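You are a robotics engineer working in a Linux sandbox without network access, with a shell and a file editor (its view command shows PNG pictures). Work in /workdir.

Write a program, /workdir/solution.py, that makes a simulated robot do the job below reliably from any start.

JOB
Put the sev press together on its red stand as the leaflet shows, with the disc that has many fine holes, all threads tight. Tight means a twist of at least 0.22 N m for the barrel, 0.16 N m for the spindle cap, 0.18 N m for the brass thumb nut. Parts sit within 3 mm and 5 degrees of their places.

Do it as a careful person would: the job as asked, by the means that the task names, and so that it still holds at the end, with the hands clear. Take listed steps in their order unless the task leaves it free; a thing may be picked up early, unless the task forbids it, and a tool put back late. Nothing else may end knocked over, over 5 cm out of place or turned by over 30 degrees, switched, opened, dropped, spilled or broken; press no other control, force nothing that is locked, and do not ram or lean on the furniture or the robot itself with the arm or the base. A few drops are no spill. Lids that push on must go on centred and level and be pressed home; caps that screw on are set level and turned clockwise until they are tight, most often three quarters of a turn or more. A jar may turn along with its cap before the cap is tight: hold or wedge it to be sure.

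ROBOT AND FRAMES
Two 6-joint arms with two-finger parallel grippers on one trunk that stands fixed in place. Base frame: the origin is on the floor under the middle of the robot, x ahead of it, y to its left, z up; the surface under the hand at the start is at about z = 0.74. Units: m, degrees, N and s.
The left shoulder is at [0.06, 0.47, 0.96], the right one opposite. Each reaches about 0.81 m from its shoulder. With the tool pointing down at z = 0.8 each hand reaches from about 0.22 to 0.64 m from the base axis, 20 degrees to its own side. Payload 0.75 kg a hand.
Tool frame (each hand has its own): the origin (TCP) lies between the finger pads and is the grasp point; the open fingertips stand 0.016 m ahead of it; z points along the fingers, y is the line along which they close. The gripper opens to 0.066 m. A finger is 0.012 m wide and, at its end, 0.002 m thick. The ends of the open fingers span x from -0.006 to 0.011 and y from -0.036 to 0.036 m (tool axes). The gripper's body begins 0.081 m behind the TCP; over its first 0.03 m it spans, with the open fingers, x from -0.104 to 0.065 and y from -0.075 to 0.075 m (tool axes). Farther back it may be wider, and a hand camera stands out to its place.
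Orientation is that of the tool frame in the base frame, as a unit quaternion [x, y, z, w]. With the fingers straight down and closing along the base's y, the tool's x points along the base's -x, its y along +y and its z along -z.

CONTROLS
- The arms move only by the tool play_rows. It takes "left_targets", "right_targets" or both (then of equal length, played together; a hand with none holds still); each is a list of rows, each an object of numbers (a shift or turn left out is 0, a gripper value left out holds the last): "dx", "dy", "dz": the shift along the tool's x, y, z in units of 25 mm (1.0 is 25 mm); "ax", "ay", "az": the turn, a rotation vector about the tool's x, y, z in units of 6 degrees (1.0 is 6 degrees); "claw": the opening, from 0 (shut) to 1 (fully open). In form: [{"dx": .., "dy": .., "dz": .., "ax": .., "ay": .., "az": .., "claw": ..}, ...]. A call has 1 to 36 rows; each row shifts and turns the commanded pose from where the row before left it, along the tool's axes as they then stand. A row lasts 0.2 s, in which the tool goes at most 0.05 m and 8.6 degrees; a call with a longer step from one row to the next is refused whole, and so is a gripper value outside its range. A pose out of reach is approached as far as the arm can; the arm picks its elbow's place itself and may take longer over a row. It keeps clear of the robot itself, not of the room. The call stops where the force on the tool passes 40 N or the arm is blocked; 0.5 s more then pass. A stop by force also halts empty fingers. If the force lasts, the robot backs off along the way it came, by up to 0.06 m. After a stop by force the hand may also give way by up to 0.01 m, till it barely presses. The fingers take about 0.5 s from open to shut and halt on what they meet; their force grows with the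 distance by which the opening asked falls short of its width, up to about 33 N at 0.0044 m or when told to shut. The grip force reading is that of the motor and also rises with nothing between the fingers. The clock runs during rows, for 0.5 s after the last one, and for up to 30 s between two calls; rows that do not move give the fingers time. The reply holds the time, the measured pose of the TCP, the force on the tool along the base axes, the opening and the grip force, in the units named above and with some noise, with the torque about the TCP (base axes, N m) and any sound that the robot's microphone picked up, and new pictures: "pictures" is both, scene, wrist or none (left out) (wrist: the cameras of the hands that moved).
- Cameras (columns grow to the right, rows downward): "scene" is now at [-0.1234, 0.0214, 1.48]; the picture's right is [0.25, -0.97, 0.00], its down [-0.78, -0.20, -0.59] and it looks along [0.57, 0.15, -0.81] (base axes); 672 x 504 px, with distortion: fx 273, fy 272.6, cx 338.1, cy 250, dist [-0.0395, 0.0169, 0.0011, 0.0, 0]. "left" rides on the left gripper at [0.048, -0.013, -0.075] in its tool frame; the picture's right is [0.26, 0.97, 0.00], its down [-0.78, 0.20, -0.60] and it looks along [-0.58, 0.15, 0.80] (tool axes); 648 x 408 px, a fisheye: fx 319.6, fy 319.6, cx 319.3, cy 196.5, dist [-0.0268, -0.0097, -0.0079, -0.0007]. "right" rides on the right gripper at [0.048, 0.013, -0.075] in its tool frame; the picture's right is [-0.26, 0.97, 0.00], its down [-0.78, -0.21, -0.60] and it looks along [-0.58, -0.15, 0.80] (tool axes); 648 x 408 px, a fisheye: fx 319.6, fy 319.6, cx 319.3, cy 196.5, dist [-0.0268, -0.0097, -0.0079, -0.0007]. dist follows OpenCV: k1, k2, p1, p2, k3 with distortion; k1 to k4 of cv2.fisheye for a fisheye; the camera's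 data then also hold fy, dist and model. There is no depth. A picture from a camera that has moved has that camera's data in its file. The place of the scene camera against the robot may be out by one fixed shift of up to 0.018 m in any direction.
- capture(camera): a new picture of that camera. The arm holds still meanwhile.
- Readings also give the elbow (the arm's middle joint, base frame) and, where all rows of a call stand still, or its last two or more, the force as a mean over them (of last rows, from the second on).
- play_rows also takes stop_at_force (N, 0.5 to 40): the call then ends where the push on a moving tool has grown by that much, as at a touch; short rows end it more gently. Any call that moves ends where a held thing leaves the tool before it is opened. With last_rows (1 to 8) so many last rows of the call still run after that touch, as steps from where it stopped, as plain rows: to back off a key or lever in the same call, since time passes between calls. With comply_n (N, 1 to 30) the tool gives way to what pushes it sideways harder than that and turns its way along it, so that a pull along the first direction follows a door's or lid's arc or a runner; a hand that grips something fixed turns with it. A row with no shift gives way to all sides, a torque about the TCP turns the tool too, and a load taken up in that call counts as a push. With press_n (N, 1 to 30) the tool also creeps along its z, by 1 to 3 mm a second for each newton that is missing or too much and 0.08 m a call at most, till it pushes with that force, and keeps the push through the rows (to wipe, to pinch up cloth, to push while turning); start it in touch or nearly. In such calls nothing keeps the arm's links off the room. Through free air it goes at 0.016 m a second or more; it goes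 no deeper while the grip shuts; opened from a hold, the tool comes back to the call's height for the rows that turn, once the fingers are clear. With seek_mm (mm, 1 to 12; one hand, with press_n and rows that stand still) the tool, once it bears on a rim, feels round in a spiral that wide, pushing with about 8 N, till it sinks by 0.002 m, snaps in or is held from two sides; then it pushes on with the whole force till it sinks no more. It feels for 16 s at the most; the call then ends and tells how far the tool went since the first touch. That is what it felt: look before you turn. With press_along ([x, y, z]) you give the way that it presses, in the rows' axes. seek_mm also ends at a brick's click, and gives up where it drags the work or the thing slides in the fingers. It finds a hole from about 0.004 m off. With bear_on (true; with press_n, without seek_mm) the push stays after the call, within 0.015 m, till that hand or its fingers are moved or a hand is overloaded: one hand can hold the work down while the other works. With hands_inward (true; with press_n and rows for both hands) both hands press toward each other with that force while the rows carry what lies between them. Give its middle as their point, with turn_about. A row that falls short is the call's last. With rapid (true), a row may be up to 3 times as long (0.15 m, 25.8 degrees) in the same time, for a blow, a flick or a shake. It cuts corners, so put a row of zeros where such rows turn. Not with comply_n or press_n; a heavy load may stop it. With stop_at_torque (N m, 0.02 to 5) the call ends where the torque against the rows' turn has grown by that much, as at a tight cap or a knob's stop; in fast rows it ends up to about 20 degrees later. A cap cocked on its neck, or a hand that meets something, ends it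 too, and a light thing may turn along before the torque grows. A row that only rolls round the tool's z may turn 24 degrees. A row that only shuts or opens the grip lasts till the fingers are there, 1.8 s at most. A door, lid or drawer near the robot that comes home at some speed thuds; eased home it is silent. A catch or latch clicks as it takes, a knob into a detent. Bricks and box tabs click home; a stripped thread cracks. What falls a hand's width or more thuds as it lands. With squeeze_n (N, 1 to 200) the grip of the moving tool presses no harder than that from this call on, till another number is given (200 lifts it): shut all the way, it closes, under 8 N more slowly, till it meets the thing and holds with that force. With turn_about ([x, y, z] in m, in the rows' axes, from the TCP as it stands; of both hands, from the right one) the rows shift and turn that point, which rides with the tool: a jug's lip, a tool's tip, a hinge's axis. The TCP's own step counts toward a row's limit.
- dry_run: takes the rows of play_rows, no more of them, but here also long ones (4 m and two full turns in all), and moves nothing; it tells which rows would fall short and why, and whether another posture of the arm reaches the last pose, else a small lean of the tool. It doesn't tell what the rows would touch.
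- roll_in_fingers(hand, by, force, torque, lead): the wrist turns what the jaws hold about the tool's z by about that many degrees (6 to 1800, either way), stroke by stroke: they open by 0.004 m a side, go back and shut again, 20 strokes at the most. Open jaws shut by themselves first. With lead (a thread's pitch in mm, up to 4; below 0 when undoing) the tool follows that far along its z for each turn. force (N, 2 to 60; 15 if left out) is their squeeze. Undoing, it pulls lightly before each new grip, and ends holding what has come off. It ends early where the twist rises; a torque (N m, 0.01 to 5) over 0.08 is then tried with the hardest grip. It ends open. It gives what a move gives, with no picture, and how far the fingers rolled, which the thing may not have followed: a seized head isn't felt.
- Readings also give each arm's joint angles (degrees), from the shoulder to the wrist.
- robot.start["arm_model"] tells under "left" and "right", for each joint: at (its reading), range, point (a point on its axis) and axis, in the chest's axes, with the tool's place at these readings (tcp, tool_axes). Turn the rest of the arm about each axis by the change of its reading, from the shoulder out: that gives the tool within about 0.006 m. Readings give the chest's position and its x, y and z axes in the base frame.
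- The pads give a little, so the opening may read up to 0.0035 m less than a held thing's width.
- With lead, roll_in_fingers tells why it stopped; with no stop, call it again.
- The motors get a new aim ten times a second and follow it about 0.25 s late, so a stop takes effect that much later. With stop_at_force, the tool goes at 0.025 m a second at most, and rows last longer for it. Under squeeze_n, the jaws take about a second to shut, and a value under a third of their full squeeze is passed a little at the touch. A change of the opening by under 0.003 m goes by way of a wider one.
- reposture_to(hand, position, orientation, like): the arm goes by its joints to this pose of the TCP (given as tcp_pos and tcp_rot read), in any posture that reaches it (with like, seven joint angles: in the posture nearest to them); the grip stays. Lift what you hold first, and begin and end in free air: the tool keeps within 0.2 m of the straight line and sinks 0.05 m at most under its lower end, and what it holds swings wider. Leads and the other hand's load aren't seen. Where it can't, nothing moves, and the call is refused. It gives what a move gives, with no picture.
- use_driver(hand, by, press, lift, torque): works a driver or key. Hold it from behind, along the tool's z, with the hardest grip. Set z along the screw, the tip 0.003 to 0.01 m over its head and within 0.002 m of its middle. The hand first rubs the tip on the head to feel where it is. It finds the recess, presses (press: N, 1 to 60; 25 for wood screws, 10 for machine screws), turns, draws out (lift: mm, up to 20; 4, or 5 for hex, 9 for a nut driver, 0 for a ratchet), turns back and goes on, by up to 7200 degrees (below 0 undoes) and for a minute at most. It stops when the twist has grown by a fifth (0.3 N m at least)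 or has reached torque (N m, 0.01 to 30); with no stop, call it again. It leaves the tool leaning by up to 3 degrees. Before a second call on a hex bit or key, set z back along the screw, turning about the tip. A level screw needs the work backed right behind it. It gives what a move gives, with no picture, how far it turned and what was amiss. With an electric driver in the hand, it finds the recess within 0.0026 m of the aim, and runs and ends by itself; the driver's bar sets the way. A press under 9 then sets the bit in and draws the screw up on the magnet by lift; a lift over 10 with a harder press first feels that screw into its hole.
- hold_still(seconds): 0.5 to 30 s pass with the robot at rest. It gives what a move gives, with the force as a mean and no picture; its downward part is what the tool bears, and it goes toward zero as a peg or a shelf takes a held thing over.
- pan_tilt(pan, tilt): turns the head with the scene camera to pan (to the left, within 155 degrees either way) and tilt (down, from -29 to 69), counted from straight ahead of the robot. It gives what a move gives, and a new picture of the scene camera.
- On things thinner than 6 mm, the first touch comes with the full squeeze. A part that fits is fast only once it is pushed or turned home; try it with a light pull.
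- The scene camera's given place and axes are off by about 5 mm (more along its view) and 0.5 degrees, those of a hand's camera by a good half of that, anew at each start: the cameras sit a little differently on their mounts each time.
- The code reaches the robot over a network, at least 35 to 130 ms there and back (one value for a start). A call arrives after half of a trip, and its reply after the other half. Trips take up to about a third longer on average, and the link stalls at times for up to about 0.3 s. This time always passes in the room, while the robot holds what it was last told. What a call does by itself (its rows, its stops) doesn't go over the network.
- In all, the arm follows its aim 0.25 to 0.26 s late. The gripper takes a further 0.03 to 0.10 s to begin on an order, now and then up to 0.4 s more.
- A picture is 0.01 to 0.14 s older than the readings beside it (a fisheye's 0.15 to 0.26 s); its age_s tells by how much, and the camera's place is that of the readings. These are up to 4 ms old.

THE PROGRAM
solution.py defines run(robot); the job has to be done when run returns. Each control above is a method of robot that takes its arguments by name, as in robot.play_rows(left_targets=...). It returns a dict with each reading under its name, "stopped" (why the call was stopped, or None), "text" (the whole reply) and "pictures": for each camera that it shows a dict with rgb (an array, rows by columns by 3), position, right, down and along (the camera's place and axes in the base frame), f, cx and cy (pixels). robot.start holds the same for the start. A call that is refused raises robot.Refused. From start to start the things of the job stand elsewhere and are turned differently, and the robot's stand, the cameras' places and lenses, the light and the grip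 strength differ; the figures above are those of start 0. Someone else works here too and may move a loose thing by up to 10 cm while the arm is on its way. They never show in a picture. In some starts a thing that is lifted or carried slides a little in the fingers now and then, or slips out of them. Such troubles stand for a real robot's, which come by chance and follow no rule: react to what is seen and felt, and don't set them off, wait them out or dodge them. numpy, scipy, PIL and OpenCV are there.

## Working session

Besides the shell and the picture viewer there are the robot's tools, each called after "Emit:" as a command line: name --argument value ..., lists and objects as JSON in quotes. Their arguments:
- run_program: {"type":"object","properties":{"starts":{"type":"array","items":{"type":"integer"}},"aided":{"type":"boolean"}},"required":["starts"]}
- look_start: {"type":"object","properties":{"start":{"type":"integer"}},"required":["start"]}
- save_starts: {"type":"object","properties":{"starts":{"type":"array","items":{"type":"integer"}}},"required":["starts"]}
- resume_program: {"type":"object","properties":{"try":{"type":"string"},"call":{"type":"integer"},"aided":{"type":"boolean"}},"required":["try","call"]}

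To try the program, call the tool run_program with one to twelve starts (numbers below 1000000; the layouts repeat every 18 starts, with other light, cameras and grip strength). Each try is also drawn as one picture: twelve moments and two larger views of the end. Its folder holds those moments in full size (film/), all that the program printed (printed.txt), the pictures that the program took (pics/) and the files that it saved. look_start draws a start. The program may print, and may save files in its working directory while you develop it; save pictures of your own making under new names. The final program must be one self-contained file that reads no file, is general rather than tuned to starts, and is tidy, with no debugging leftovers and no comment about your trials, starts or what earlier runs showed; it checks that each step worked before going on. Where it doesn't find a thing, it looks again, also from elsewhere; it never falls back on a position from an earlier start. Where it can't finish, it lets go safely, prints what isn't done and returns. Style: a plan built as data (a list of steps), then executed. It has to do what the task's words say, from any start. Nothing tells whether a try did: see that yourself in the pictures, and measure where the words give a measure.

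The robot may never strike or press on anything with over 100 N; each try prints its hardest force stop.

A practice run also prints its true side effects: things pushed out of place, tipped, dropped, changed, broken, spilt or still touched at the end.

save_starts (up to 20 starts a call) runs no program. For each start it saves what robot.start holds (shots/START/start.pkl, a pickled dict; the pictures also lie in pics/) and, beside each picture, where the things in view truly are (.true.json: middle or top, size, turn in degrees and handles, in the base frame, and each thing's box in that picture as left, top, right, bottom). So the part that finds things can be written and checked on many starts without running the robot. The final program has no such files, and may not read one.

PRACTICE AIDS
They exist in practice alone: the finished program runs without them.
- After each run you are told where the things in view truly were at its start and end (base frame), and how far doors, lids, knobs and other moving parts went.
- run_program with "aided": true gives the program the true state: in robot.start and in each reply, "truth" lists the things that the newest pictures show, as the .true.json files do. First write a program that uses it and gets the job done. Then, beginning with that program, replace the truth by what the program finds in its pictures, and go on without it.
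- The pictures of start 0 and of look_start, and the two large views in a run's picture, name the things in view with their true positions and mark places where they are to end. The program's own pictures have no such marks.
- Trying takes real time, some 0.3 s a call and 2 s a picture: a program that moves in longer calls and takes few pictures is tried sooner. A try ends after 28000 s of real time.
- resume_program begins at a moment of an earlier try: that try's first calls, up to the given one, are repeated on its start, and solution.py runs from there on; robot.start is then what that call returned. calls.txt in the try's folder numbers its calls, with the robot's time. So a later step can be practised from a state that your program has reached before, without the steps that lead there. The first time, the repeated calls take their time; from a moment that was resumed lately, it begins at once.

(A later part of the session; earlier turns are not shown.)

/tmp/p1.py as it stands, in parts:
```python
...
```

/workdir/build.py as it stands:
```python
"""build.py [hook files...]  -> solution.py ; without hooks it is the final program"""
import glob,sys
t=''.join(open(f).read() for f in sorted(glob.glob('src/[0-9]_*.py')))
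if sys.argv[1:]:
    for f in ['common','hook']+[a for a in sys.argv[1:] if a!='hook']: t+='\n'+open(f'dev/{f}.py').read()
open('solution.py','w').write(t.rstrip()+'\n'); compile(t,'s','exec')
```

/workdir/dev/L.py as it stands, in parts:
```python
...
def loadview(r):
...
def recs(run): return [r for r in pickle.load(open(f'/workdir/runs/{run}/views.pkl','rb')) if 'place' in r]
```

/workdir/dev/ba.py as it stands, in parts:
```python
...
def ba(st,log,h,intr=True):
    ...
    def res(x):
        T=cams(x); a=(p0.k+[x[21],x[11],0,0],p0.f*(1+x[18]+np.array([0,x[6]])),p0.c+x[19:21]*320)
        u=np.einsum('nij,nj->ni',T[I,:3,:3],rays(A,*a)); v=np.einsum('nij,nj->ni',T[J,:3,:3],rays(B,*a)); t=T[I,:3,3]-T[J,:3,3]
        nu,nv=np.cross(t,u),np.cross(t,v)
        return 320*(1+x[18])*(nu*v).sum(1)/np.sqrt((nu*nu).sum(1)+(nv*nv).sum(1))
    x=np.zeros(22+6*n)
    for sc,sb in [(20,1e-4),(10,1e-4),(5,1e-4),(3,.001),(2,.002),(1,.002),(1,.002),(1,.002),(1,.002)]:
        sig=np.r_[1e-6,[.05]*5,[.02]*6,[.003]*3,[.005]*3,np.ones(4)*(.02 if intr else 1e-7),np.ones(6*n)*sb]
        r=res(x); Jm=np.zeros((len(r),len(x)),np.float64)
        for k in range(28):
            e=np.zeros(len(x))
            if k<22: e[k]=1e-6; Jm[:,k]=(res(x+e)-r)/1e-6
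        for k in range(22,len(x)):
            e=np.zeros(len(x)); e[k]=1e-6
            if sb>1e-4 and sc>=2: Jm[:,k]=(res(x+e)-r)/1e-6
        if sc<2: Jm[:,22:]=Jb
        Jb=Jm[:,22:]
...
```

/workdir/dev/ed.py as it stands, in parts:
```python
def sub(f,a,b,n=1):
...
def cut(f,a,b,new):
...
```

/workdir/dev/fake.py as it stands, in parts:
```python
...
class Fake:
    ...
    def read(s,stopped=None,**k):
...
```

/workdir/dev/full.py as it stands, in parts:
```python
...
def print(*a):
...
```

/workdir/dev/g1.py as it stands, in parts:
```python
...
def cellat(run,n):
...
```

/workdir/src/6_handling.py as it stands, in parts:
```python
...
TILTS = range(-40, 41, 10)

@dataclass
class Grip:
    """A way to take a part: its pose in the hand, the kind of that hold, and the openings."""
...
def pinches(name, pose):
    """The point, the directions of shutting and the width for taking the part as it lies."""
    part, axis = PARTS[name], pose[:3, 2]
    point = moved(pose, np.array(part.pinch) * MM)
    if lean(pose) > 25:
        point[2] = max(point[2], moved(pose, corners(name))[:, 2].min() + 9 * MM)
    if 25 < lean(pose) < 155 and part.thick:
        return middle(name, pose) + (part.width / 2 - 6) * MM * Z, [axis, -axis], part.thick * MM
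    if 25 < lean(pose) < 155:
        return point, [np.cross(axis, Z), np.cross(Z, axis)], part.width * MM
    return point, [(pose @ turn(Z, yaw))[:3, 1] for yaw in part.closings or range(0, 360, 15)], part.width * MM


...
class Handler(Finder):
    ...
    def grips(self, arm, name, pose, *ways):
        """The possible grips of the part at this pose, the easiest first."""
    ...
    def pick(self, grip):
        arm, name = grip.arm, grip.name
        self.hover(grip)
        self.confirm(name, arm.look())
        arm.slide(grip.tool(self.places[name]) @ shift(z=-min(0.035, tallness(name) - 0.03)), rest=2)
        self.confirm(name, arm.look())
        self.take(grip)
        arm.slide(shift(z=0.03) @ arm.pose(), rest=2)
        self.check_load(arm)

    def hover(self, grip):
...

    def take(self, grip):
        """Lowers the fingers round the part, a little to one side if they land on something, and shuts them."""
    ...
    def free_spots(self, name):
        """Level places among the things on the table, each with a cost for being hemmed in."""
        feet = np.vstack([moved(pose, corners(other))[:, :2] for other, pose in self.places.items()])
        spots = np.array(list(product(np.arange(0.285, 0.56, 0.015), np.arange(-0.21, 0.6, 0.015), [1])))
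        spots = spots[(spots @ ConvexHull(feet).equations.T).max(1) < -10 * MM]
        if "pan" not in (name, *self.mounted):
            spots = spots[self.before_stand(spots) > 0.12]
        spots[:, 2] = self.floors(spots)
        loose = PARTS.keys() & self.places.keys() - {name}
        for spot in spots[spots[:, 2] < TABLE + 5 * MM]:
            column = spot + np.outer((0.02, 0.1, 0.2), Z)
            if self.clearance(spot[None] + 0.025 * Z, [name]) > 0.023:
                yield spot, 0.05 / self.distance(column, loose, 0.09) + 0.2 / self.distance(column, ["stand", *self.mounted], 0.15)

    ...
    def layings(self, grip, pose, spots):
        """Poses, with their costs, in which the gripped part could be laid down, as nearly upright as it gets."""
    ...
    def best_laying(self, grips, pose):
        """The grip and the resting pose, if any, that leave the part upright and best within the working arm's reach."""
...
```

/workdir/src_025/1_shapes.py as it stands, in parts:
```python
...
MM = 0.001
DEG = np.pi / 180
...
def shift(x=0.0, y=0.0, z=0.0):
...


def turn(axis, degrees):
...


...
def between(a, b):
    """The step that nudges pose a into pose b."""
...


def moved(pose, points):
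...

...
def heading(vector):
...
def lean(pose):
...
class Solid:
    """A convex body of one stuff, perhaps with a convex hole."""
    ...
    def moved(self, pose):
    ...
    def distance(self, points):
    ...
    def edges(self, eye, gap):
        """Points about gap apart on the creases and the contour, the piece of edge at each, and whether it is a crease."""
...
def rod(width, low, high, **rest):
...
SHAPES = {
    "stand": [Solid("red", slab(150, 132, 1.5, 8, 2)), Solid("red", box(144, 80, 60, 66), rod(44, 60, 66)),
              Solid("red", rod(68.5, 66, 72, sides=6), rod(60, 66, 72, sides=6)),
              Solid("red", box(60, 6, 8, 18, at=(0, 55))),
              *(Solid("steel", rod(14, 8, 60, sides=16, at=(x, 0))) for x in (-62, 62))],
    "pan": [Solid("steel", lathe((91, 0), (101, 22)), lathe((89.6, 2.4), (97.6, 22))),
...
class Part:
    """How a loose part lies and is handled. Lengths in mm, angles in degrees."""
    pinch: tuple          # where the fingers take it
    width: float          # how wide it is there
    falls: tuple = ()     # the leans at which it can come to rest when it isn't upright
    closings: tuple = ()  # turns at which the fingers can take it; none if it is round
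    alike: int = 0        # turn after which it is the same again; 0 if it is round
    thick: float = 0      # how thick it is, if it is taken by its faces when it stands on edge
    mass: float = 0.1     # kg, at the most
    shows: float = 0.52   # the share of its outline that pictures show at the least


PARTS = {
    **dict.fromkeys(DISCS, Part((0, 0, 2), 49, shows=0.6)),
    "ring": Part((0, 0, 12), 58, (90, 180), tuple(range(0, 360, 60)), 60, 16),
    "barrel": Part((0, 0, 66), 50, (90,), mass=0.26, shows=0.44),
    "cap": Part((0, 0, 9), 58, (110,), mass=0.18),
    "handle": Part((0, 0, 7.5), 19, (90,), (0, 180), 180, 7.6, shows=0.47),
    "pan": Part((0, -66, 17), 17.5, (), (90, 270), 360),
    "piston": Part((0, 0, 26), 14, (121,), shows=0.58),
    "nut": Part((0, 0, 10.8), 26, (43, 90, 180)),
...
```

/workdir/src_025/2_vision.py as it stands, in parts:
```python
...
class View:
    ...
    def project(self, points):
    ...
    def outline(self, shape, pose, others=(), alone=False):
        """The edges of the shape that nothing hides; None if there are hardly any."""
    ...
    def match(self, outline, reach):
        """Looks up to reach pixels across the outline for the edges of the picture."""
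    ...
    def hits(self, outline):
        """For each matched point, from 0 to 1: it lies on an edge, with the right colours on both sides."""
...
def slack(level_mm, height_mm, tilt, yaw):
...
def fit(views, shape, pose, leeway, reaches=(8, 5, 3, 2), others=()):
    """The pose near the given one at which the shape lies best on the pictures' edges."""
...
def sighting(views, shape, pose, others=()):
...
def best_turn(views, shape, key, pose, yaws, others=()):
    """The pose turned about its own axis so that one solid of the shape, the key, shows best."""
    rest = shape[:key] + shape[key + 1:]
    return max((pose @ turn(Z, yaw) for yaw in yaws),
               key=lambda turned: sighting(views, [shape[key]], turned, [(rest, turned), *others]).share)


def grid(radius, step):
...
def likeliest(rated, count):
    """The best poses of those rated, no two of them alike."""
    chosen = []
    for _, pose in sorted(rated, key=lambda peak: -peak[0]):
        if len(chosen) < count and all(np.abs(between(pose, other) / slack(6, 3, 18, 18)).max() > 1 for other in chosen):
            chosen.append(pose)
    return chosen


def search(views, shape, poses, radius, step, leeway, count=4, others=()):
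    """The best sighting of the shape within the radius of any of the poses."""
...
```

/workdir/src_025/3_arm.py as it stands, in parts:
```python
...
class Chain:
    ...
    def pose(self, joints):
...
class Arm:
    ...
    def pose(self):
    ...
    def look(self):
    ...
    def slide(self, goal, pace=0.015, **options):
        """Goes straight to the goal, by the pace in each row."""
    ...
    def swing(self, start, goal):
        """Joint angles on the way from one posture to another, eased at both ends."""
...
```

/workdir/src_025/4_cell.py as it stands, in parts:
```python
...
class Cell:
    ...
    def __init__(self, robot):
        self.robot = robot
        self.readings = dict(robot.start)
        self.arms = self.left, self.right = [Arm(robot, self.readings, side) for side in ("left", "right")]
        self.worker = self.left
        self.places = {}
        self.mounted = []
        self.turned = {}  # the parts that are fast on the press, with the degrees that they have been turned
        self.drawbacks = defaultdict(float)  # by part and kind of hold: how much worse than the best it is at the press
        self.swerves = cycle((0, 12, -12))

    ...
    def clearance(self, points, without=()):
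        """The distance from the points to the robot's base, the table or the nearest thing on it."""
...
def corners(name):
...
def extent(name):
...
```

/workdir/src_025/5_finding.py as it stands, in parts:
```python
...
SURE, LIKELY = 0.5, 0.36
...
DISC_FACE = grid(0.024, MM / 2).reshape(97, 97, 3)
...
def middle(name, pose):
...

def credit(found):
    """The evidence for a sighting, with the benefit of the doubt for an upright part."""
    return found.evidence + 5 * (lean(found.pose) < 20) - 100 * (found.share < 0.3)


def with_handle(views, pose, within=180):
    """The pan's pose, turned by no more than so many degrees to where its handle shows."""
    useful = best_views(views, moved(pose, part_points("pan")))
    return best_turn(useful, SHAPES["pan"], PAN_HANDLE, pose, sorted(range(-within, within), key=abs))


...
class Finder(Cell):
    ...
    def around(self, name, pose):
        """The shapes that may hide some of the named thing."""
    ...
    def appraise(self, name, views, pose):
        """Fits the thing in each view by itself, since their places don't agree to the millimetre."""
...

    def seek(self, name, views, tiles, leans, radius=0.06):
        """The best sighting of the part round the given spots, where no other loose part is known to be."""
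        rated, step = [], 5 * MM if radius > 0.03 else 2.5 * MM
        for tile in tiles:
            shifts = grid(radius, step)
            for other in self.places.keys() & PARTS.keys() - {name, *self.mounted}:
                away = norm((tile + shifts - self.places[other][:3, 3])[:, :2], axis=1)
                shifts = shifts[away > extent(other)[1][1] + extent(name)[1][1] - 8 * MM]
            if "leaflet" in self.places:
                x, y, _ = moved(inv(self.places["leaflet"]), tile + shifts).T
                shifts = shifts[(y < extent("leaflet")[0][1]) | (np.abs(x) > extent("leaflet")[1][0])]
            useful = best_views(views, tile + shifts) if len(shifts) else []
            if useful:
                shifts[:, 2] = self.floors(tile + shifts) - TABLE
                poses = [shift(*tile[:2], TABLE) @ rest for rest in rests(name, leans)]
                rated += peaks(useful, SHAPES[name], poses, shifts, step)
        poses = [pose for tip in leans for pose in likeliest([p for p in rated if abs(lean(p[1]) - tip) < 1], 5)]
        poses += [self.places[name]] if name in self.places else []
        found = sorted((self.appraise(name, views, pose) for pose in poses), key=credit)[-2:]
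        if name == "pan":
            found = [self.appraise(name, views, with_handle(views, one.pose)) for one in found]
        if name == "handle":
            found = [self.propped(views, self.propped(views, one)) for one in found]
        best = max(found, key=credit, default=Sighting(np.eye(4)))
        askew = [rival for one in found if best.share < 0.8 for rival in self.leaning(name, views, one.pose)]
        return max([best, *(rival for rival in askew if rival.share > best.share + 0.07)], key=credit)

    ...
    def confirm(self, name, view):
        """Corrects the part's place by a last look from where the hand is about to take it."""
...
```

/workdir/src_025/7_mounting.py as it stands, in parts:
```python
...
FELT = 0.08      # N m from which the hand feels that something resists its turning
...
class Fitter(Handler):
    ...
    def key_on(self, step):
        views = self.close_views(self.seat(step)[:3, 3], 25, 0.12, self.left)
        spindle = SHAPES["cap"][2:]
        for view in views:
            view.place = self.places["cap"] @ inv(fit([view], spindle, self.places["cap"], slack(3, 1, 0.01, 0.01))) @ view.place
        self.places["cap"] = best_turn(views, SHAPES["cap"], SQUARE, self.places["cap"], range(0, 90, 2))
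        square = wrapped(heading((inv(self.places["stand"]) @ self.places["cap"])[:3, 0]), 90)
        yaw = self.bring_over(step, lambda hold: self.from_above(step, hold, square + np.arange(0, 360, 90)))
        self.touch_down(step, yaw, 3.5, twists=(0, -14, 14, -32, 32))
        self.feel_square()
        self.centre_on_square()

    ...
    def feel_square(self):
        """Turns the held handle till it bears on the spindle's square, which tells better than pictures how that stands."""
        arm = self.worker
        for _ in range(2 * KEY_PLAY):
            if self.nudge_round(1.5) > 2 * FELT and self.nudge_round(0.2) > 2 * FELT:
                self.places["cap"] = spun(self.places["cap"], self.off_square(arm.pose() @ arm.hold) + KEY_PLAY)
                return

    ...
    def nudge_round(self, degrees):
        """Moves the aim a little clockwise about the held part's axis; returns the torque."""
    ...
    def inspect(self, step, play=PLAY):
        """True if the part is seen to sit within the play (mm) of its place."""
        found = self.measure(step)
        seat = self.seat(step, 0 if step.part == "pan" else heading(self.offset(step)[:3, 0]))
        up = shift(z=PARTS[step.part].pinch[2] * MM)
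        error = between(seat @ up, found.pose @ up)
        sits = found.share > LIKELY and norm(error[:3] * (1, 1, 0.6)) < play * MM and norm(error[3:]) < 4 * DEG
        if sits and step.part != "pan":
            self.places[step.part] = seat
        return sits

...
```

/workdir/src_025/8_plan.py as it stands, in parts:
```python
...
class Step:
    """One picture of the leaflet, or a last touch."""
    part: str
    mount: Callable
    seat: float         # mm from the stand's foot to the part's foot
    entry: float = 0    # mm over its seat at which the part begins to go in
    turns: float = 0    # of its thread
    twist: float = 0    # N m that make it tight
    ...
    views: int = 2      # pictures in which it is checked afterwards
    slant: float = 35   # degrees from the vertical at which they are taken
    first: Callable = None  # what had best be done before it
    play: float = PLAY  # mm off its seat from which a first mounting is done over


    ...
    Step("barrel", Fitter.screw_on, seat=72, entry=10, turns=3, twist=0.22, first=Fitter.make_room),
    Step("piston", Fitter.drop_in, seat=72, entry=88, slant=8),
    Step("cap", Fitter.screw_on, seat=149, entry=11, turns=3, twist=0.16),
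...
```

```bash
cd /workdir; cat > /tmp/bias.py <<'E'
import re,glob,collections,numpy as np
for f in sorted(glob.glob('runs/02[1-5]_*/log.txt')):
    T=[];out=[];seen=set()
    for l in open(f):
        m=re.search(r'twist (\d+) .* T (\S+) true',l)
        if m: T.append(float(m[2]))
        m=re.search(r'WOUND (\w+) (\d+) \S+ l(\d+) g(\d+)',l)
        if m and m[1] not in seen and int(m[2])>900:
            seen.add(m[1]); t=np.array(T[-22:-4])
            if len(t): out.append('%s l%s g%s %.2f±%.2f'%(m[1][:3],m[3],m[4],np.median(t),t.std()))
        if 'MARK' in l and ('barrel' in l or 'cap' in l): T=[]
    if out: print(f[5:17].replace('_start','s').strip('/l'),' | '.join(out))
E
python3 /tmp/bias.py
```

```text
021s54 bar l0 g33 0.03±0.04 | cap l0 g33 0.03±0.04 | nut l1 g33 0.01±0.02
021s64 bar l0 g22 0.02±0.03 | cap l0 g23 0.01±0.03 | nut l0 g23 0.00±0.02
021s71 bar l1 g32 0.00±0.04 | cap l0 g32 0.03±0.04 | nut l1 g32 0.01±0.02
021s75 bar l20 g29 -0.04±0.08 | cap l20 g29 -0.01±0.09 | nut l30 g29 -0.11±0.07
021s84 bar l0 g32 0.02±0.03 | cap l0 g33 0.02±0.02 | nut l20 g33 -0.01±0.05
021s85 bar l0 g33 0.03±0.04 | cap l0 g33 -0.01±0.04 | nut l0 g33 0.02±0.02
023s71 nut l0 g32 0.01±0.02
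024s101 bar l20 g32 -0.08±0.05 | cap l20 g33 0.00±0.09 | nut l30 g33 -0.08±0.06
024s103 bar l0 g33 0.02±0.03 | cap l0 g33 0.01±0.03
024s91 bar l0 g32 0.01±0.04 | cap l0 g30 0.01±0.03 | nut l0 g33 0.00±0.02
024s93 bar l21 g32 -0.11±0.04 | cap l20 g31 -0.14±0.05 | nut l30 g33 -0.13±0.05
024s94 bar l30 g33 -0.08±0.05 | cap l30 g32 -0.15±0.06 | nut l30 g33 -0.11±0.04
024s97 bar l0 g32 0.02±0.03 | cap l0 g33 0.02±0.03 | nut l0 g34 0.03±0.02
024s99 bar l0 g29 0.01±0.03 | cap l0 g28 -0.01±0.05 | nut l0 g29 0.00±0.02
025s103 bar l0 g33 0.04±0.04 | cap l1 g33 0.01±0.04 | nut l0 g33 0.01±0.02
025s110 bar l11 g33 -0.03±0.03 | cap l20 g31 -0.11±0.05 | nut l30 g33 -0.13±0.06
025s111 bar l21 g32 -0.08±0.04 | cap l21 g29 -0.10±0.08 | nut l30 g32 -0.12±0.06
025s112 bar l31 g23 -0.10±0.05 | cap l30 g23 -0.10±0.08 | nut l40 g23 -0.15±0.06
025s118 bar l0 g25 0.03±0.04
025s119 bar l21 g24 -0.08±0.05 | cap l20 g24 -0.08±0.05 | nut l30 g25 -0.11±0.05
025s120 bar l1 g33 0.03±0.02 | cap l0 g34 0.02±0.03 | nut l20 g33 -0.09±0.06
025s125 bar l0 g33 0.01±0.04 | cap l0 g33 0.03±0.04 | nut l0 g33 0.01±0.02
```

```bash
cd /workdir; cat > /tmp/e1.py <<'E'
exec(open('/workdir/dev/ed.py').read())
sub('src/2_vision.py','''    rest = shape[:key] + shape[key + 1:]
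    return max((pose @ turn(Z, yaw) for yaw in yaws),
               key=lambda turned: sighting(views, [shape[key]], turned, [(rest, turned), *others]).share)
''','''    rest, poses = shape[:key] + shape[key + 1:], [pose @ turn(Z, yaw) for yaw in yaws]
    found = (sighting(views, [shape[key]], turned, [(rest, turned), *others]) for turned in poses)
    return max(found, key=lambda one: one.share * one.seen ** 0.5).pose
''')
sub('src/7_mounting.py','''            if self.nudge_round(1.5) > 2 * FELT and self.nudge_round(0.2) > 2 * FELT:
''','''            before = arm.pose()
            resists = self.nudge_round(1.5) > 2 * FELT
            if resists and between(arm.pose(), before)[5] < 0.7 * DEG and self.nudge_round(0.2) > 2 * FELT:
''')
sub('src/1_shapes.py','''    shows: float = 0.52   # the share of its outline that pictures show at the least
''','''    shows: float = 0.52   # the share of its outline that pictures show at the least
    upturned: tuple = ()  # pinch and width when it is upside down, if they differ
''')
sub('src/1_shapes.py','''14, (121,), shows=0.58)''','''14, (121, 180), shows=0.58, upturned=((0, 0, 3), 43.3))''')
sub('src/6_handling.py','''    point = moved(pose, np.array(part.pinch) * MM)
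''','''    pinch, width = part.upturned if part.upturned and lean(pose) > 155 else (part.pinch, part.width)
    point = moved(pose, np.array(pinch) * MM)
''')
sub('src/6_handling.py','''(part.width / 2 - 6) * MM * Z''','''(width / 2 - 6) * MM * Z''')
sub('src/6_handling.py','''np.cross(Z, axis)], part.width * MM''','''np.cross(Z, axis)], width * MM''')
sub('src/6_handling.py','''range(0, 360, 15)], part.width * MM''','''range(0, 360, 15)], width * MM''')
sub('src/5_finding.py','''            for other in self.places.keys() & PARTS.keys() - {name, *self.mounted}:
                away = norm((tile + shifts - self.places[other][:3, 3])[:, :2], axis=1)
                shifts = shifts[away > extent(other)[1][1] + extent(name)[1][1] - 8 * MM]
''','''            for other in self.places.keys() & PARTS.keys() - {name}:
                if other not in self.mounted or (name, other) == ("piston", "barrel"):
                    away = norm((tile + shifts - self.places[other][:3, 3])[:, :2], axis=1)
                    shifts = shifts[away > extent(other)[1][1] + extent(name)[1][1] - 8 * MM]
''')
sub('src/7_mounting.py','''        sits = found.share > LIKELY and''','''        sits = found.share > step.shows and''')
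sub('src/8_plan.py','''    first: Callable''','''    shows: float = LIKELY  # the share of its outline that they must show
    first: Callable''')
sub('src/8_plan.py','''entry=88, slant=8)''','''entry=88, slant=8, shows=0.62)''')
E
python3 /tmp/e1.py; python3 build.py; export OPENBLAS_NUM_THREADS=1; python3 /tmp/p1.py | tail -1
cat > /tmp/p2.py <<'E'
exec(open('/workdir/dev/g1.py').read())
run='025_start118'
for n in (480,494,515):
    c=cellat(run,n-1)
    V=[loadview(r) for r in recs(run) if n-3<=r['n']<=n]
    spot=middle('piston',c.places['piston']); print(n,len(V),ps(inv(c.places['stand'])@c.places['piston']))
    r=c.seek('piston',V,[spot],(0,121,180),0.03); print(' near',ps(inv(c.places['stand'])@r.pose),round(r.share,2),round(r.evidence))
    r=c.seek('piston',V,spot+grid(.12,.12),(0,121,180)); print(' far',ps(inv(c.places['stand'])@r.pose),round(r.share,2),round(r.evidence))
c.places['piston']=r.pose
t=time.time()
G=c.grips(c.left,'piston',r.pose,(-46,*TILTS,46)); print(len(G),[(g.kind,round(g.effort,1)) for g in G[:8]])
e={}
for g in G: e.setdefault(g.kind,g)
g,goal=c.best_laying(list(e.values()),r.pose); print(g.kind,ps(goal),time.time()-t)
E
python3 /tmp/p2.py | sed 's/np.float64//g'
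```

```text
(490.8 407.9 746.9 y178.7 l0.0) 0.682965838834779
480 2 (-293.1 -173.3 0.3 y-85.3 l0.0)
 near (-321.9 -161.6 0.2 y-85.8 l0.0) 0.18 -8
 far (-226.6 -277.9 0.3 y-85.5 l0.0) 0.33 -1
494 2 (-293.1 -173.3 0.3 y-85.3 l0.0)
 near (-314.5 -141.8 31.6 y-85.6 l180.0) 0.34 -1
 far (-226.2 -277.1 0.2 y-85.5 l0.0) 0.38 0
515 2 (-293.1 -173.3 0.3 y-85.3 l0.0)
 near (-301.0 -147.9 22.1 y-102.8 l132.7) 0.39 1
 far (-202.5 -117.2 32.4 y-175.9 l118.7) 0.49 6
0 []Traceback (most recent call last):
  File "/tmp/p2.py", line 14, in <module>
    g,goal=c.best_laying(list(e.values()),r.pose); print(g.kind,ps(goal),time.time()-t)
                                                         ^^^^^^
AttributeError: 'NoneType' object has no attribute 'kind'
```

```bash
cd /workdir; export OPENBLAS_NUM_THREADS=1; sed -i "s/spot=middle('piston',c.places\['piston'\]);/c.places['piston']=c.places['stand']@shift(z=.072); spot=middle('piston',c.places['piston']);/; s/for n in (480,494,515)/for n in (480,494,515,676)/" /tmp/p2.py; python3 /tmp/p2.py | sed 's/np.float64//g'
```

```text
480 2 (0.0 0.0 72.0 y0.0 l0.0)
 near (25.9 -24.5 61.5 y-87.3 l11.7) 0.37 0
 far (-47.5 8.7 88.3 y-41.7 l121.0) 0.72 16
494 2 (0.0 0.0 72.0 y0.0 l0.0)
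 near (0.0 0.0 72.0 y0.0 l0.0) 0.0 0
 far (-47.7 8.5 88.1 y-42.2 l121.0) 0.74 17
515 2 (0.0 0.0 72.0 y0.0 l0.0)
 near (-29.8 -33.0 113.5 y-85.4 l168.1) 0.34 -1
 far (145.6 -138.7 30.9 y-86.3 l168.2) 0.6 11
676 2 (-0.0 0.0 72.0 y-0.0 l0.0)
 near (-0.0 0.0 72.0 y-0.0 l0.0) 0.0 0
 far (-45.5 -5.1 66.1 y-84.0 l0.0) 0.6 15
61 [((-10, 0), (0.3)), ((-10, 0), (0.4)), ((0, 0), (0.4)), ((-20, 0), (0.4)), ((-10, 0), (0.4)), ((-20, 0), (0.4)), ((-20, 0), (0.5)), ((-30, 0), (0.6))]
(-10, 0) (480.0 420.0 744.0 y-89.0 l0.0) 5.069839954376221
```

```bash
cd /workdir; export OPENBLAS_NUM_THREADS=1; cat dev/show.py | cut -c1-200; cat > /tmp/p3.py <<'E'
exec(open('/workdir/dev/g1.py').read())
run='025_start118'
ims=[]
for n in (480,494,676):
    c=cellat(run,n-1)
    V=[loadview(r) for r in recs(run) if n-3<=r['n']<=n]
    P=c.places['stand']@shift(-.0481,.008,.0975)@turn(X,180)
    r=c.appraise('piston',V,P); print(n,ps(inv(c.places['stand'])@r.pose),round(r.share,2),round(r.evidence),round(r.due))
    for v in V:
        im=v.rgb.clip(0,255).astype(np.uint8).copy(); o=v.outline(SHAPES['piston'],r.pose,c.around('piston',P))
        ce=v.project(P[None,:3,3])[0].astype(int)
        im=cv2.resize(im,None,fx=2,fy=2)
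        if o:
            h=v.hits(v.match(o,3))
            for p,hh in zip(o.pixels,h): cv2.circle(im,tuple((2*p).astype(int)),1,(0,255,0) if hh>.5 else (255,0,255),-1)
        ims.append(cv2.getRectSubPix(im,(300,300),tuple(2.0*ce)))
cv2.imwrite('/tmp/s.png',np.vstack([np.hstack(ims[:3]),np.hstack(ims[3:6])])[...,::-1])
E
python3 /tmp/p3.py
```

```text
"""show.py run:n[,n..] ... : draws the noted items on the views taken at these calls"""
exec(open('/workdir/dev/L.py').read())
import os
ims=[]; W=int(os.environ.get('W',500)); SC=float(os.environ.get('SC',2)); COLS=int(os.environ.get('COLS',3)); only=os.environ.get('ONLY')
for a in sys.argv[1:]:
    run,ns=a.split(':'); R=recs(run)
    for n in ns.split(','):
        lo,hi=(int(x) for x in (n.split('-')*2)[:2])
        for r in R:
            if lo<=r['n']<=hi:
                v=loadview(r); its={}
                for k,p in r.get('items',[]): its.setdefault(k,p)
                if only: its={k:p for k,p in its.items() if k in only}
                it=[(SHAPES[k],p) for k,p in its.items()]
                im=draw(v,it,SC,(W,W) if it else None,f"{run[4:]} {r['n']}",it)
                if not it: im=cv2.resize(im,(W,W*im.shape[0]//im.shape[1])); im=np.vstack([im,np.zeros((W-len(im),W,3),np.uint8)])
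                ims.append(im)
ims+=[ims[0]*0]*(-len(ims)%COLS)
cv2.imwrite('/tmp/s.png',np.vstack([np.hstack(ims[i:i+COLS]) for i in range(0,len(ims),COLS)]))
480 (-48.3 9.9 97.4 y1.6 l180.0) 0.67 15 49
494 (-48.7 9.7 97.3 y6.2 l180.0) 0.64 12 46
676 (-49.0 9.7 97.4 y2.3 l180.0) 0.6 16 73
```

View /tmp/s.png

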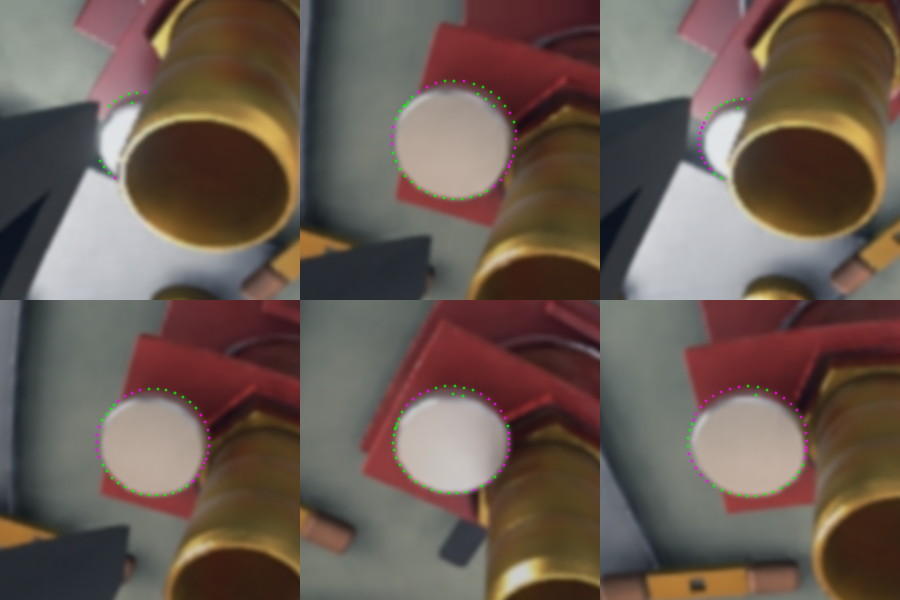

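```bash
cd /workdir; cat > /tmp/e1.py <<'E'
exec(open('/workdir/dev/ed.py').read())
cut('src/5_finding.py','def credit(found):','def with_handle','')
sub('src/5_finding.py','key=credit','key=self.credit',0)
sub('src/5_finding.py','''    def seek(self''','''    def credit(self, found):
        """The evidence for a sighting: more if the part is upright, less if the hand has missed it in this pose."""
        misses = [pose for pose in self.misses
                  if norm(between(pose, found.pose)[:3]) < 8 * MM and abs(lean(pose) - lean(found.pose)) < 20]
        return found.evidence + 5 * (lean(found.pose) < 20) - 5 * len(misses) - 100 * (found.share < 0.3)

    def seek(self''')
sub('src/6_handling.py','''        self.hover(grip)
        self.confirm(name, arm.look())
''','''        self.hover(grip)
        self.misses.append(self.places[name])
        self.confirm(name, arm.look())
''')
sub('src/6_handling.py','''        self.take(grip)
        arm.slide(shift(z=0.03)''','''        self.take(grip)
        self.misses.clear()
        arm.slide(shift(z=0.03)''')
sub('src/4_cell.py','''        self.swerves =''','''        self.misses = []  # poses at which the hand has tried in vain to take the part that it is after
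        self.swerves =''')
E
python3 /tmp/e1.py; sed -n 28,40p src/5_finding.py; python3 build.py; export OPENBLAS_NUM_THREADS=1
cat > /tmp/p2.py <<'E'
exec(open('/workdir/dev/g1.py').read())
c=cellat('025_start118',600)
for P in (c.places['stand']@shift(-.0481,.008,.0975)@turn(X,180), shift(.45,.4,.744+.0315)@turn(X,180)):
    c.places['piston']=P
    t=time.time()
    G=c.grips(c.left,'piston',P,(-46,*TILTS,46)); print(len(G),sorted({g.kind[0] for g in G}))
    e={}
    for g in G: e.setdefault(g.kind,g)
    g,goal=c.best_laying(list(e.values()),P); print(g.kind,g.width,ps(goal),time.time()-t)
E
python3 /tmp/p2.py | sed 's/np.float64//g'
```

```text
        yield shift(z=POST)


def best_views(views, points, least=0.05):
    rated = sorted(((view.sight(points), view) for view in views), key=lambda pair: -pair[0])
    return [view for sight, view in rated[:3] if sight > least]


def with_handle(views, pose, within=180):
    """The pan's pose, turned by no more than so many degrees to where its handle shows."""
    useful = best_views(views, moved(pose, part_points("pan")))
    return best_turn(useful, SHAPES["pan"], PAN_HANDLE, pose, sorted(range(-within, within), key=abs))

55 [-46, -40, -30, -20, -10, 0, 10, 20, 30, 40, 46]
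(40, 0) 0.0433 (478.6 434.3 765.7 y-4.9 l90.0) 4.121832370758057
201 [-46, -40, -30, -20, -10, 0, 10, 20, 30, 40, 46]
(40, 0) 0.0433 (480.0 465.7 765.7 y-180.0 l90.0) 4.569543361663818
```

```bash
cd /workdir; grep -n -i "thread" dev/hook.py dev/common.py src/*; awk 'length>120{print FILENAME":"FNR": "length}' src/*.py | wc -l; awk 'length>130{print FILENAME":"FNR": "length}' src/*.py; python3 -m pyflakes solution.py 2>&1 | head; env | grep -i thread
```

```text
dev/hook.py:3:cv2.setNumThreads(1)
dev/hook.py:6:    for _n in ('openblas_set_num_threads','scipy_openblas_set_num_threads64_','scipy_openblas_set_num_threads','openblas_set_num_threads64_'):
src/7_mounting.py:4:THREAD = 6 * MM  # how far each of the three threads runs
src/7_mounting.py:187:        """Turns the held handle to the middle of its play, with too little force to undo a thread, and lets go."""
src/7_mounting.py:245:    # ---- threads
src/7_mounting.py:264:        """Starts the part on its thread, then takes it anew in the best grip for turning, and tightens it."""
src/7_mounting.py:274:        tool = self.on_thread(step, self.stroke(step, hold)[1]) @ inv(hold)
src/7_mounting.py:282:    def on_thread(self, step, yaw):
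src/7_mounting.py:284:        return shift(z=THREAD * max(0, 1 - self.turned[step.part] / (step.turns * 360))) @ self.seat(step, yaw)
src/7_mounting.py:287:        """Centres the open hand on the part that sits on its thread, and shuts it."""
src/7_mounting.py:290:                        [(SHAPES[name], self.on_thread(step, yaw))], widely=False)
src/7_mounting.py:291:        self.places[name] = self.on_thread(step, yaw)
src/7_mounting.py:307:                arm.trace([shift(z=3 * MM * (part > 0)) @ self.on_thread(step, first - part) @ inv(hold)
src/7_mounting.py:323:        """One clockwise stroke, by small steps near the thread's end; returns the torque that the part bore."""
src/7_mounting.py:344:        height = np.clip(height, *between(self.seat(step), self.on_thread(step, 0))[2] + np.array([-2, 0.5]) * MM)
src/8_plan.py:11:    turns: float = 0    # of its thread
src/8_plan.py:13:    loose: float = 0    # degrees short of the thread's end at which it is left for now, if it is
21
src/6_handling.py:224: 131
src/7_mounting.py:204: 131
python3.13: No module named pyflakes
```

```bash
cd /workdir; sed -n 1,10p dev/hook.py | cut -c1-200; nproc; unset OPENBLAS_NUM_THREADS; time (python3 /tmp/p2.py >/dev/null; python3 /tmp/p1.py >/dev/null); export OPENBLAS_NUM_THREADS=1; time (python3 /tmp/p2.py >/dev/null; python3 /tmp/p1.py > /dev/null); awk 'length>120{print FILENAME":"FNR": "$0}' src/*.py
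```

```text
import builtins,pickle,time,traceback,os
np.set_printoptions(precision=4, suppress=True, linewidth=200)
cv2.setNumThreads(1)
import ctypes
    for _n in ('openblas_set_num_threads','scipy_openblas_set_num_threads64_','scipy_openblas_set_num_threads','openblas_set_num_threads64_'):
        try: getattr(ctypes.CDLL(_l),_n)(1)
        except Exception: pass
class Spy:
    def __init__(s,r):
2
src/1_shapes.py:130:         """Points about gap apart on the creases and the contour, the piece of edge at each, and whether it is a crease."""
src/1_shapes.py:205:             Solid("brass", rod(15.4, 0, 5, sides=20), rod(6.6, 0, 5, sides=16)), Solid("dark", rod(6.6, 0.1, 5, sides=16))],
src/2_vision.py:282:         if len(chosen) < count and all(np.abs(between(pose, other) / slack(6, 3, 18, 18)).max() > 1 for other in chosen):
src/4_cell.py:100:                 return [joints for a, b in zip(stops, stops[1:]) if norm(a - b) > DEG / 10 for joints in arm.swing(a, b)] + [end]
src/4_cell.py:123:         """A picture of the point from as near as the arm gets in this direction; None if one of the screens hides it."""
src/4_cell.py:163:         """Finds the errors of the joint readings from pictures of the stand taken all round it; False if they disagree."""
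src/5_finding.py:45:     dips = (1 - face / cv2.morphologyEx(face + 1, cv2.MORPH_CLOSE, np.ones((11, 11)))) * (norm(DISC_FACE, axis=2) < 0.02)
src/5_finding.py:71:         fixed = [(SHAPES[name], pose) for name, pose in self.places.items() if name not in PARTS or name in self.mounted]
src/5_finding.py:125:         """The handle's sighting, raised and tipped so that it rests on the rails or the rim under it, if it shows so."""
src/6_handling.py:224:                 yield spot, 0.05 / self.distance(column, loose, 0.09) + 0.2 / self.distance(column, ["stand", *self.mounted], 0.15)
src/6_handling.py:229:         rims = [moved(pose, SHAPES[other][0].edges(Z, 4 * MM)[0]) for other, pose in self.places.items() if "tray" in other]
src/6_handling.py:260:         """The grip and the resting pose, if any, that leave the part upright and best within the working arm's reach."""
src/6_handling.py:262:         offers = sorted((offer for grip in grips for offer in self.layings(grip, pose, spots)), key=lambda offer: offer[0])
src/6_handling.py:265:             if all(norm(between(goal, other) / slack(40, 40, 40, 40)) > 1 for *_, other in tried) and self.can_lay(grip, goal):
src/6_handling.py:282:             upright = shift(*middle(name, goal)[:2], moved(goal, corners(name))[:, 2].min()) @ turn(Z, heading(goal[:3, 0]))
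src/7_mounting.py:164:             view.place = self.places["cap"] @ inv(fit([view], spindle, self.places["cap"], slack(3, 1, 0.01, 0.01))) @ view.place
src/7_mounting.py:177:         """Turns the held handle till it bears on the spindle's square, which tells better than pictures how that stands."""
src/7_mounting.py:204:                 tools = [spun(self.places[name], yaw) @ inv(hold) @ shift(z=-back) for yaw, back in product((0, -off), (0, 0.025))]
src/7_mounting.py:218:         heights = takewhile(lambda height: self.clearance(hand + height * MM * Z) > 1.5 * MM, np.arange(step.entry + 9, 0, -0.5))
src/7_mounting.py:248:         """The effort, first turn and length of the longest clockwise stroke that the arm can give a part in this hold."""
src/7_mounting.py:376:             view.place = seat @ inv(fit([view], press, seat, slack(1, 1, 0.3, 0.3), others=[(shape, seat)])) @ view.place
real	0m18.598s
user	0m18.746s
sys	0m0.111s

real	0m17.933s
user	0m17.726s
sys	0m0.148s
```

```bash
cd /workdir; cat > /tmp/e1.py <<'E'
exec(open('/workdir/dev/ed.py').read())
sub('src/1_shapes.py','Points about gap apart on the creases and the contour, the piece of edge at each, and whether it is a crease.','Points about gap apart on creases and contour, the piece of edge at each, and whether it is a crease.')
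sub('src/1_shapes.py','rod(6.6, 0, 5, sides=16)), Solid("dark"','rod(6.6, 0, 5, sides=16)),\n            Solid("dark"')
sub('src/2_vision.py','''    chosen = []
    for _, pose''','''    chosen, alike = [], slack(6, 3, 18, 18)
    for _, pose''')
sub('src/2_vision.py','between(pose, other) / slack(6, 3, 18, 18))','between(pose, other) / alike)')
sub('src/4_cell.py','''                return [joints for a, b in zip(stops, stops[1:]) if norm(a - b) > DEG / 10 for joints in arm.swing(a, b)] + [end]
''','''                legs = [arm.swing(a, b) for a, b in zip(stops, stops[1:]) if norm(a - b) > DEG / 10]
                return [joints for leg in legs for joints in leg] + [end]
''')
sub('src/4_cell.py','None if one of the screens hides it.','None if a screen hides it.')
sub('src/4_cell.py','from pictures of the stand taken all round it; False','from pictures all round the stand; False')
sub('src/5_finding.py','''    dips = (1 - face / cv2.morphologyEx(face + 1, cv2.MORPH_CLOSE, np.ones((11, 11)))) * (norm(DISC_FACE, axis=2) < 0.02)
''','''    plain = cv2.morphologyEx(face + 1, cv2.MORPH_CLOSE, np.ones((11, 11)))
    dips = (1 - face / plain) * (norm(DISC_FACE, axis=2) < 0.02)
''')
sub('src/5_finding.py','''fixed = [(SHAPES[name], pose) for name, pose in self.places.items() if name not in PARTS or name in self.mounted]''','''fixed = [(SHAPES[name], self.places[name]) for name in [*self.places.keys() - PARTS.keys(), *self.mounted]]''')
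sub('src/5_finding.py','raised and tipped so that it rests on the rails or the rim under it, if it shows so.','raised and tipped to rest on the rails or the rim under it, if it shows so.')
sub('src/6_handling.py','''        loose = PARTS.keys() & self.places.keys() - {name}
''','''        loose, press = PARTS.keys() & self.places.keys() - {name}, ["stand", *self.mounted]
''')
sub('src/6_handling.py','0.2 / self.distance(column, ["stand", *self.mounted], 0.15)','0.2 / self.distance(column, press, 0.15)')
sub('src/6_handling.py','''        rims = [moved(pose, SHAPES[other][0].edges(Z, 4 * MM)[0]) for other, pose in self.places.items() if "tray" in other]
''','''        rims = [moved(pose, SHAPES[other][0].edges(Z, 4 * MM)[0])
                for other, pose in self.places.items() if "tray" in other]
''')
sub('src/6_handling.py','''The grip and the resting pose, if any, that leave the part upright and best within the working arm's reach.''','''The grip and the resting pose, if any, that leave the part upright and handiest for the working arm.''')
sub('src/6_handling.py','''        offers = sorted((offer for grip in grips for offer in self.layings(grip, pose, spots)), key=lambda offer: offer[0])
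        tried = []
        for cost, grip, goal in offers:
            if all(norm(between(goal, other) / slack(40, 40, 40, 40)) > 1''','''        offers = [offer for grip in grips for offer in self.layings(grip, pose, spots)]
        tried, alike = [], slack(40, 40, 40, 40)
        for cost, grip, goal in sorted(offers, key=lambda offer: offer[0]):
            if all(norm(between(goal, other) / alike) > 1''')
sub('src/6_handling.py','''            upright = shift(*middle(name, goal)[:2], moved(goal, corners(name))[:, 2].min()) @ turn(Z, heading(goal[:3, 0]))
            self.places[name] = upright if 10 < lean(goal) < 80 else goal
''','''            foot = shift(*middle(name, goal)[:2], moved(goal, corners(name))[:, 2].min())
            self.places[name] = foot @ turn(Z, heading(goal[:3, 0])) if 10 < lean(goal) < 80 else goal
''')
sub('src/7_mounting.py','''        spindle = SHAPES["cap"][2:]
        for view in views:
            view.place = self.places["cap"] @ inv(fit([view], spindle, self.places["cap"], slack(3, 1, 0.01, 0.01))) @ view.place
''','''        register(views, SHAPES["cap"][2:], self.places["cap"], slack(3, 1, 0.01, 0.01))
''')
sub('src/7_mounting.py','''        for view in views:
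            view.place = seat @ inv(fit([view], press, seat, slack(1, 1, 0.3, 0.3), others=[(shape, seat)])) @ view.place
''','''        register(views, press, seat, slack(1, 1, 0.3, 0.3), [(shape, seat)])
''')
sub('src/2_vision.py','''@dataclass
class Sighting:''','''def register(views, shape, pose, leeway, others=()):
    """Corrects the place of each view so that it shows the shape at just this pose."""
    for view in views:
        view.place = pose @ inv(fit([view], shape, pose, leeway, others=others)) @ view.place


@dataclass
class Sighting:''')
sub('src/7_mounting.py','''Turns the held handle till it bears on the spindle's square, which tells better than pictures how that stands.''','''Turns the held handle till it bears on the spindle's square, and so learns exactly how that is turned.''')
sub('src/7_mounting.py','''@ shift(z=-back) for yaw, back in product((0, -off), (0, 0.025))]''','''@ shift(z=-back)
                         for yaw, back in product((0, -off), (0, 0.025))]''')
sub('src/7_mounting.py','''        heights = takewhile(lambda height: self.clearance(hand + height * MM * Z) > 1.5 * MM, np.arange(step.entry + 9, 0, -0.5))
        lowest = min(heights, default=step.entry + 9)
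''','''        heights = np.arange(step.entry + 9, 0, -0.5)
        lowest = min(takewhile(lambda up: self.clearance(hand + up * MM * Z) > 1.5 * MM, heights), default=heights[0])
''')
sub('src/7_mounting.py','of the longest clockwise stroke that the arm can give a part in this hold.','of the longest clockwise stroke for a part in this hold.')
E
python3 /tmp/e1.py; awk 'length>120{print FILENAME":"FNR": "$0}' src/*.py; python3 build.py; export OPENBLAS_NUM_THREADS=1; python3 /tmp/p2.py; python3 /tmp/p1.py | tail -1; sed -n 1,94p src/2_vision.py
```

```text
55 [-46, -40, -30, -20, -10, 0, 10, 20, 30, 40, 46]
(40, 0) 0.0433 (478.6 434.3 765.7 y-4.9 l90.0) 3.671816110610962
201 [-46, -40, -30, -20, -10, 0, 10, 20, 30, 40, 46]
(40, 0) 0.0433 (480.0 465.7 765.7 y-180.0 l90.0) 4.312680721282959
(490.8 407.9 746.9 y178.7 l0.0) 0.682965838834779

# ---------------------------------------------------------------- pictures

COLOURS = ("red", "brass", "wood", "dark", "green")


def sample(image, pixels):
    grid = pixels.reshape(len(pixels), -1, 2).astype(np.float32)
    return cv2.remap(image, grid, None, cv2.INTER_LINEAR).reshape(pixels.shape[:-1] + image.shape[2:])


def looks(rgb):
    """How much each colour looks like each stuff."""
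    red, green, blue = np.moveaxis(np.log(rgb + 12), -1, 0)
    warm, yellow = red - green, green - blue
    glare = ramp(rgb[..., 0], 150, 200)  # bleaches brass
    return {"red": ramp(warm - 1.2 * np.maximum(yellow, 0), 0.12, 0.4),
            "brass": ramp(yellow * (1 + 0.8 * glare), 0.22, 0.5) * ramp(warm, -0.2, 0),
            "wood": ramp(warm, 0.1, 0.25) * ramp(-yellow, -0.7, -0.4) * ramp(yellow, 0, 0.1),
            "green": ramp(-warm, 0.08, 0.4),
            "dark": ramp(-rgb.max(-1), -110, -60),
            "finger": -(red + green) / 3}


def cast(scene, eye, points):
    """Depth and stuff of what is met first on the way from the eye to each point."""
    rays = (points - eye) / norm(points - eye, axis=1)[:, None]
    depths, stuffs = [np.full(len(points), 9.0)], [""]
    for shape, pose in scene:
        local_eye, local_rays = moved(inv(pose), eye), rays @ pose[:3, :3]
        depths += [solid.depth(local_eye, local_rays) for solid in shape]
        stuffs += [solid.stuff for solid in shape]
    return np.min(depths, 0), np.array(stuffs)[np.argmin(depths, 0)]


@dataclass
class Outline:
    """The edge points of a shape that a view should show, and where it does show them."""
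    points: np.ndarray
    pixels: np.ndarray
    normals: np.ndarray
    stuffs: np.ndarray
    flanks: np.ndarray
    weights: np.ndarray
    misses: np.ndarray = None
    strengths: np.ndarray = None

    def rises(self, stuff):
        """+1 where the stuff begins along the normal, -1 where it ends, else 0."""
        return (self.stuffs[1] == stuff) * 1.0 - (self.stuffs[0] == stuff)


class View:
    """A picture, the pose of its camera, and the shapes that ride in front of it."""

    def __init__(self, shot):
        self.place = frame(Rotation.from_matrix(np.c_[shot["right"], shot["down"], shot["along"]]).as_matrix(),
                           shot["position"])
        self.focal = np.array([shot["f"], shot.get("fy", shot["f"])])
        self.centre = np.array([shot["cx"], shot["cy"]])
        self.bend = shot.get("dist", [0] * 5)
        self.fisheye = shot.get("model") == "fisheye"
        self.read_place, self.arm, self.joints, self.riders, self.maps = self.place, None, None, [], {}
        rgb = shot["rgb"].astype(np.float32)
        gain = 180 / max(float(np.percentile(rgb[::4, ::4], 85)), 1)
        self.rgb, self.white = cv2.GaussianBlur(rgb, (0, 0), 0.7) * gain, 240 * gain

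    def valid(self, pixels):
        inside = ((pixels >= 2) & (pixels <= np.array(self.rgb.shape[1::-1]) - 3)).all(-1)
        return inside & (norm(pixels - self.centre, axis=-1) < (0.995 if self.fisheye else 9) * self.focal[0])

    def project(self, points):
        x, y, z = np.moveaxis(moved(inv(self.place), points), -1, 0)
        k = self.bend
        if self.fisheye:
            radius = np.hypot(x, y) + 1e-12
            slant = np.minimum(np.arctan2(radius, z), 1.4)
            square = slant * slant
            gain = slant * (1 + square * (k[0] + square * (k[1] + square * (k[2] + square * k[3])))) / radius
            x, y = x * gain, y * gain
        else:
            x, y = x / np.maximum(z, MM), y / np.maximum(z, MM)
            square = x * x + y * y
            gain = 1 + square * (k[0] + square * (k[1] + square * k[4])) + 2 * (k[2] * y + k[3] * x)
            x, y = x * gain + k[3] * square, y * gain + k[2] * square
        return np.stack([x, y], -1) * self.focal + self.centre

    def outline(self, shape, pose, others=(), alone=False):
        """The edges of the shape that nothing hides; None if there are hardly any."""
        eye, gap = self.place[:3, 3], 5
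        local_eye = moved(inv(pose), eye)
        spacing = gap * norm(local_eye - shape[0].corners.mean(0)) / self.focal[0]
        edges = [body.edges(local_eye, spacing) for solid in shape for body in (solid, solid.hole) if body]
        local, pieces, sharp = (np.concatenate(column) for column in zip(*edges))
```

```bash
cd /workdir; python3 build.py; cp -r src src_026; wc solution.py; df -h /workdir | tail -1
```

```text
  2096  13351 107824 solution.py
/dev/vda        252G  9.3G   72G  12% /
```

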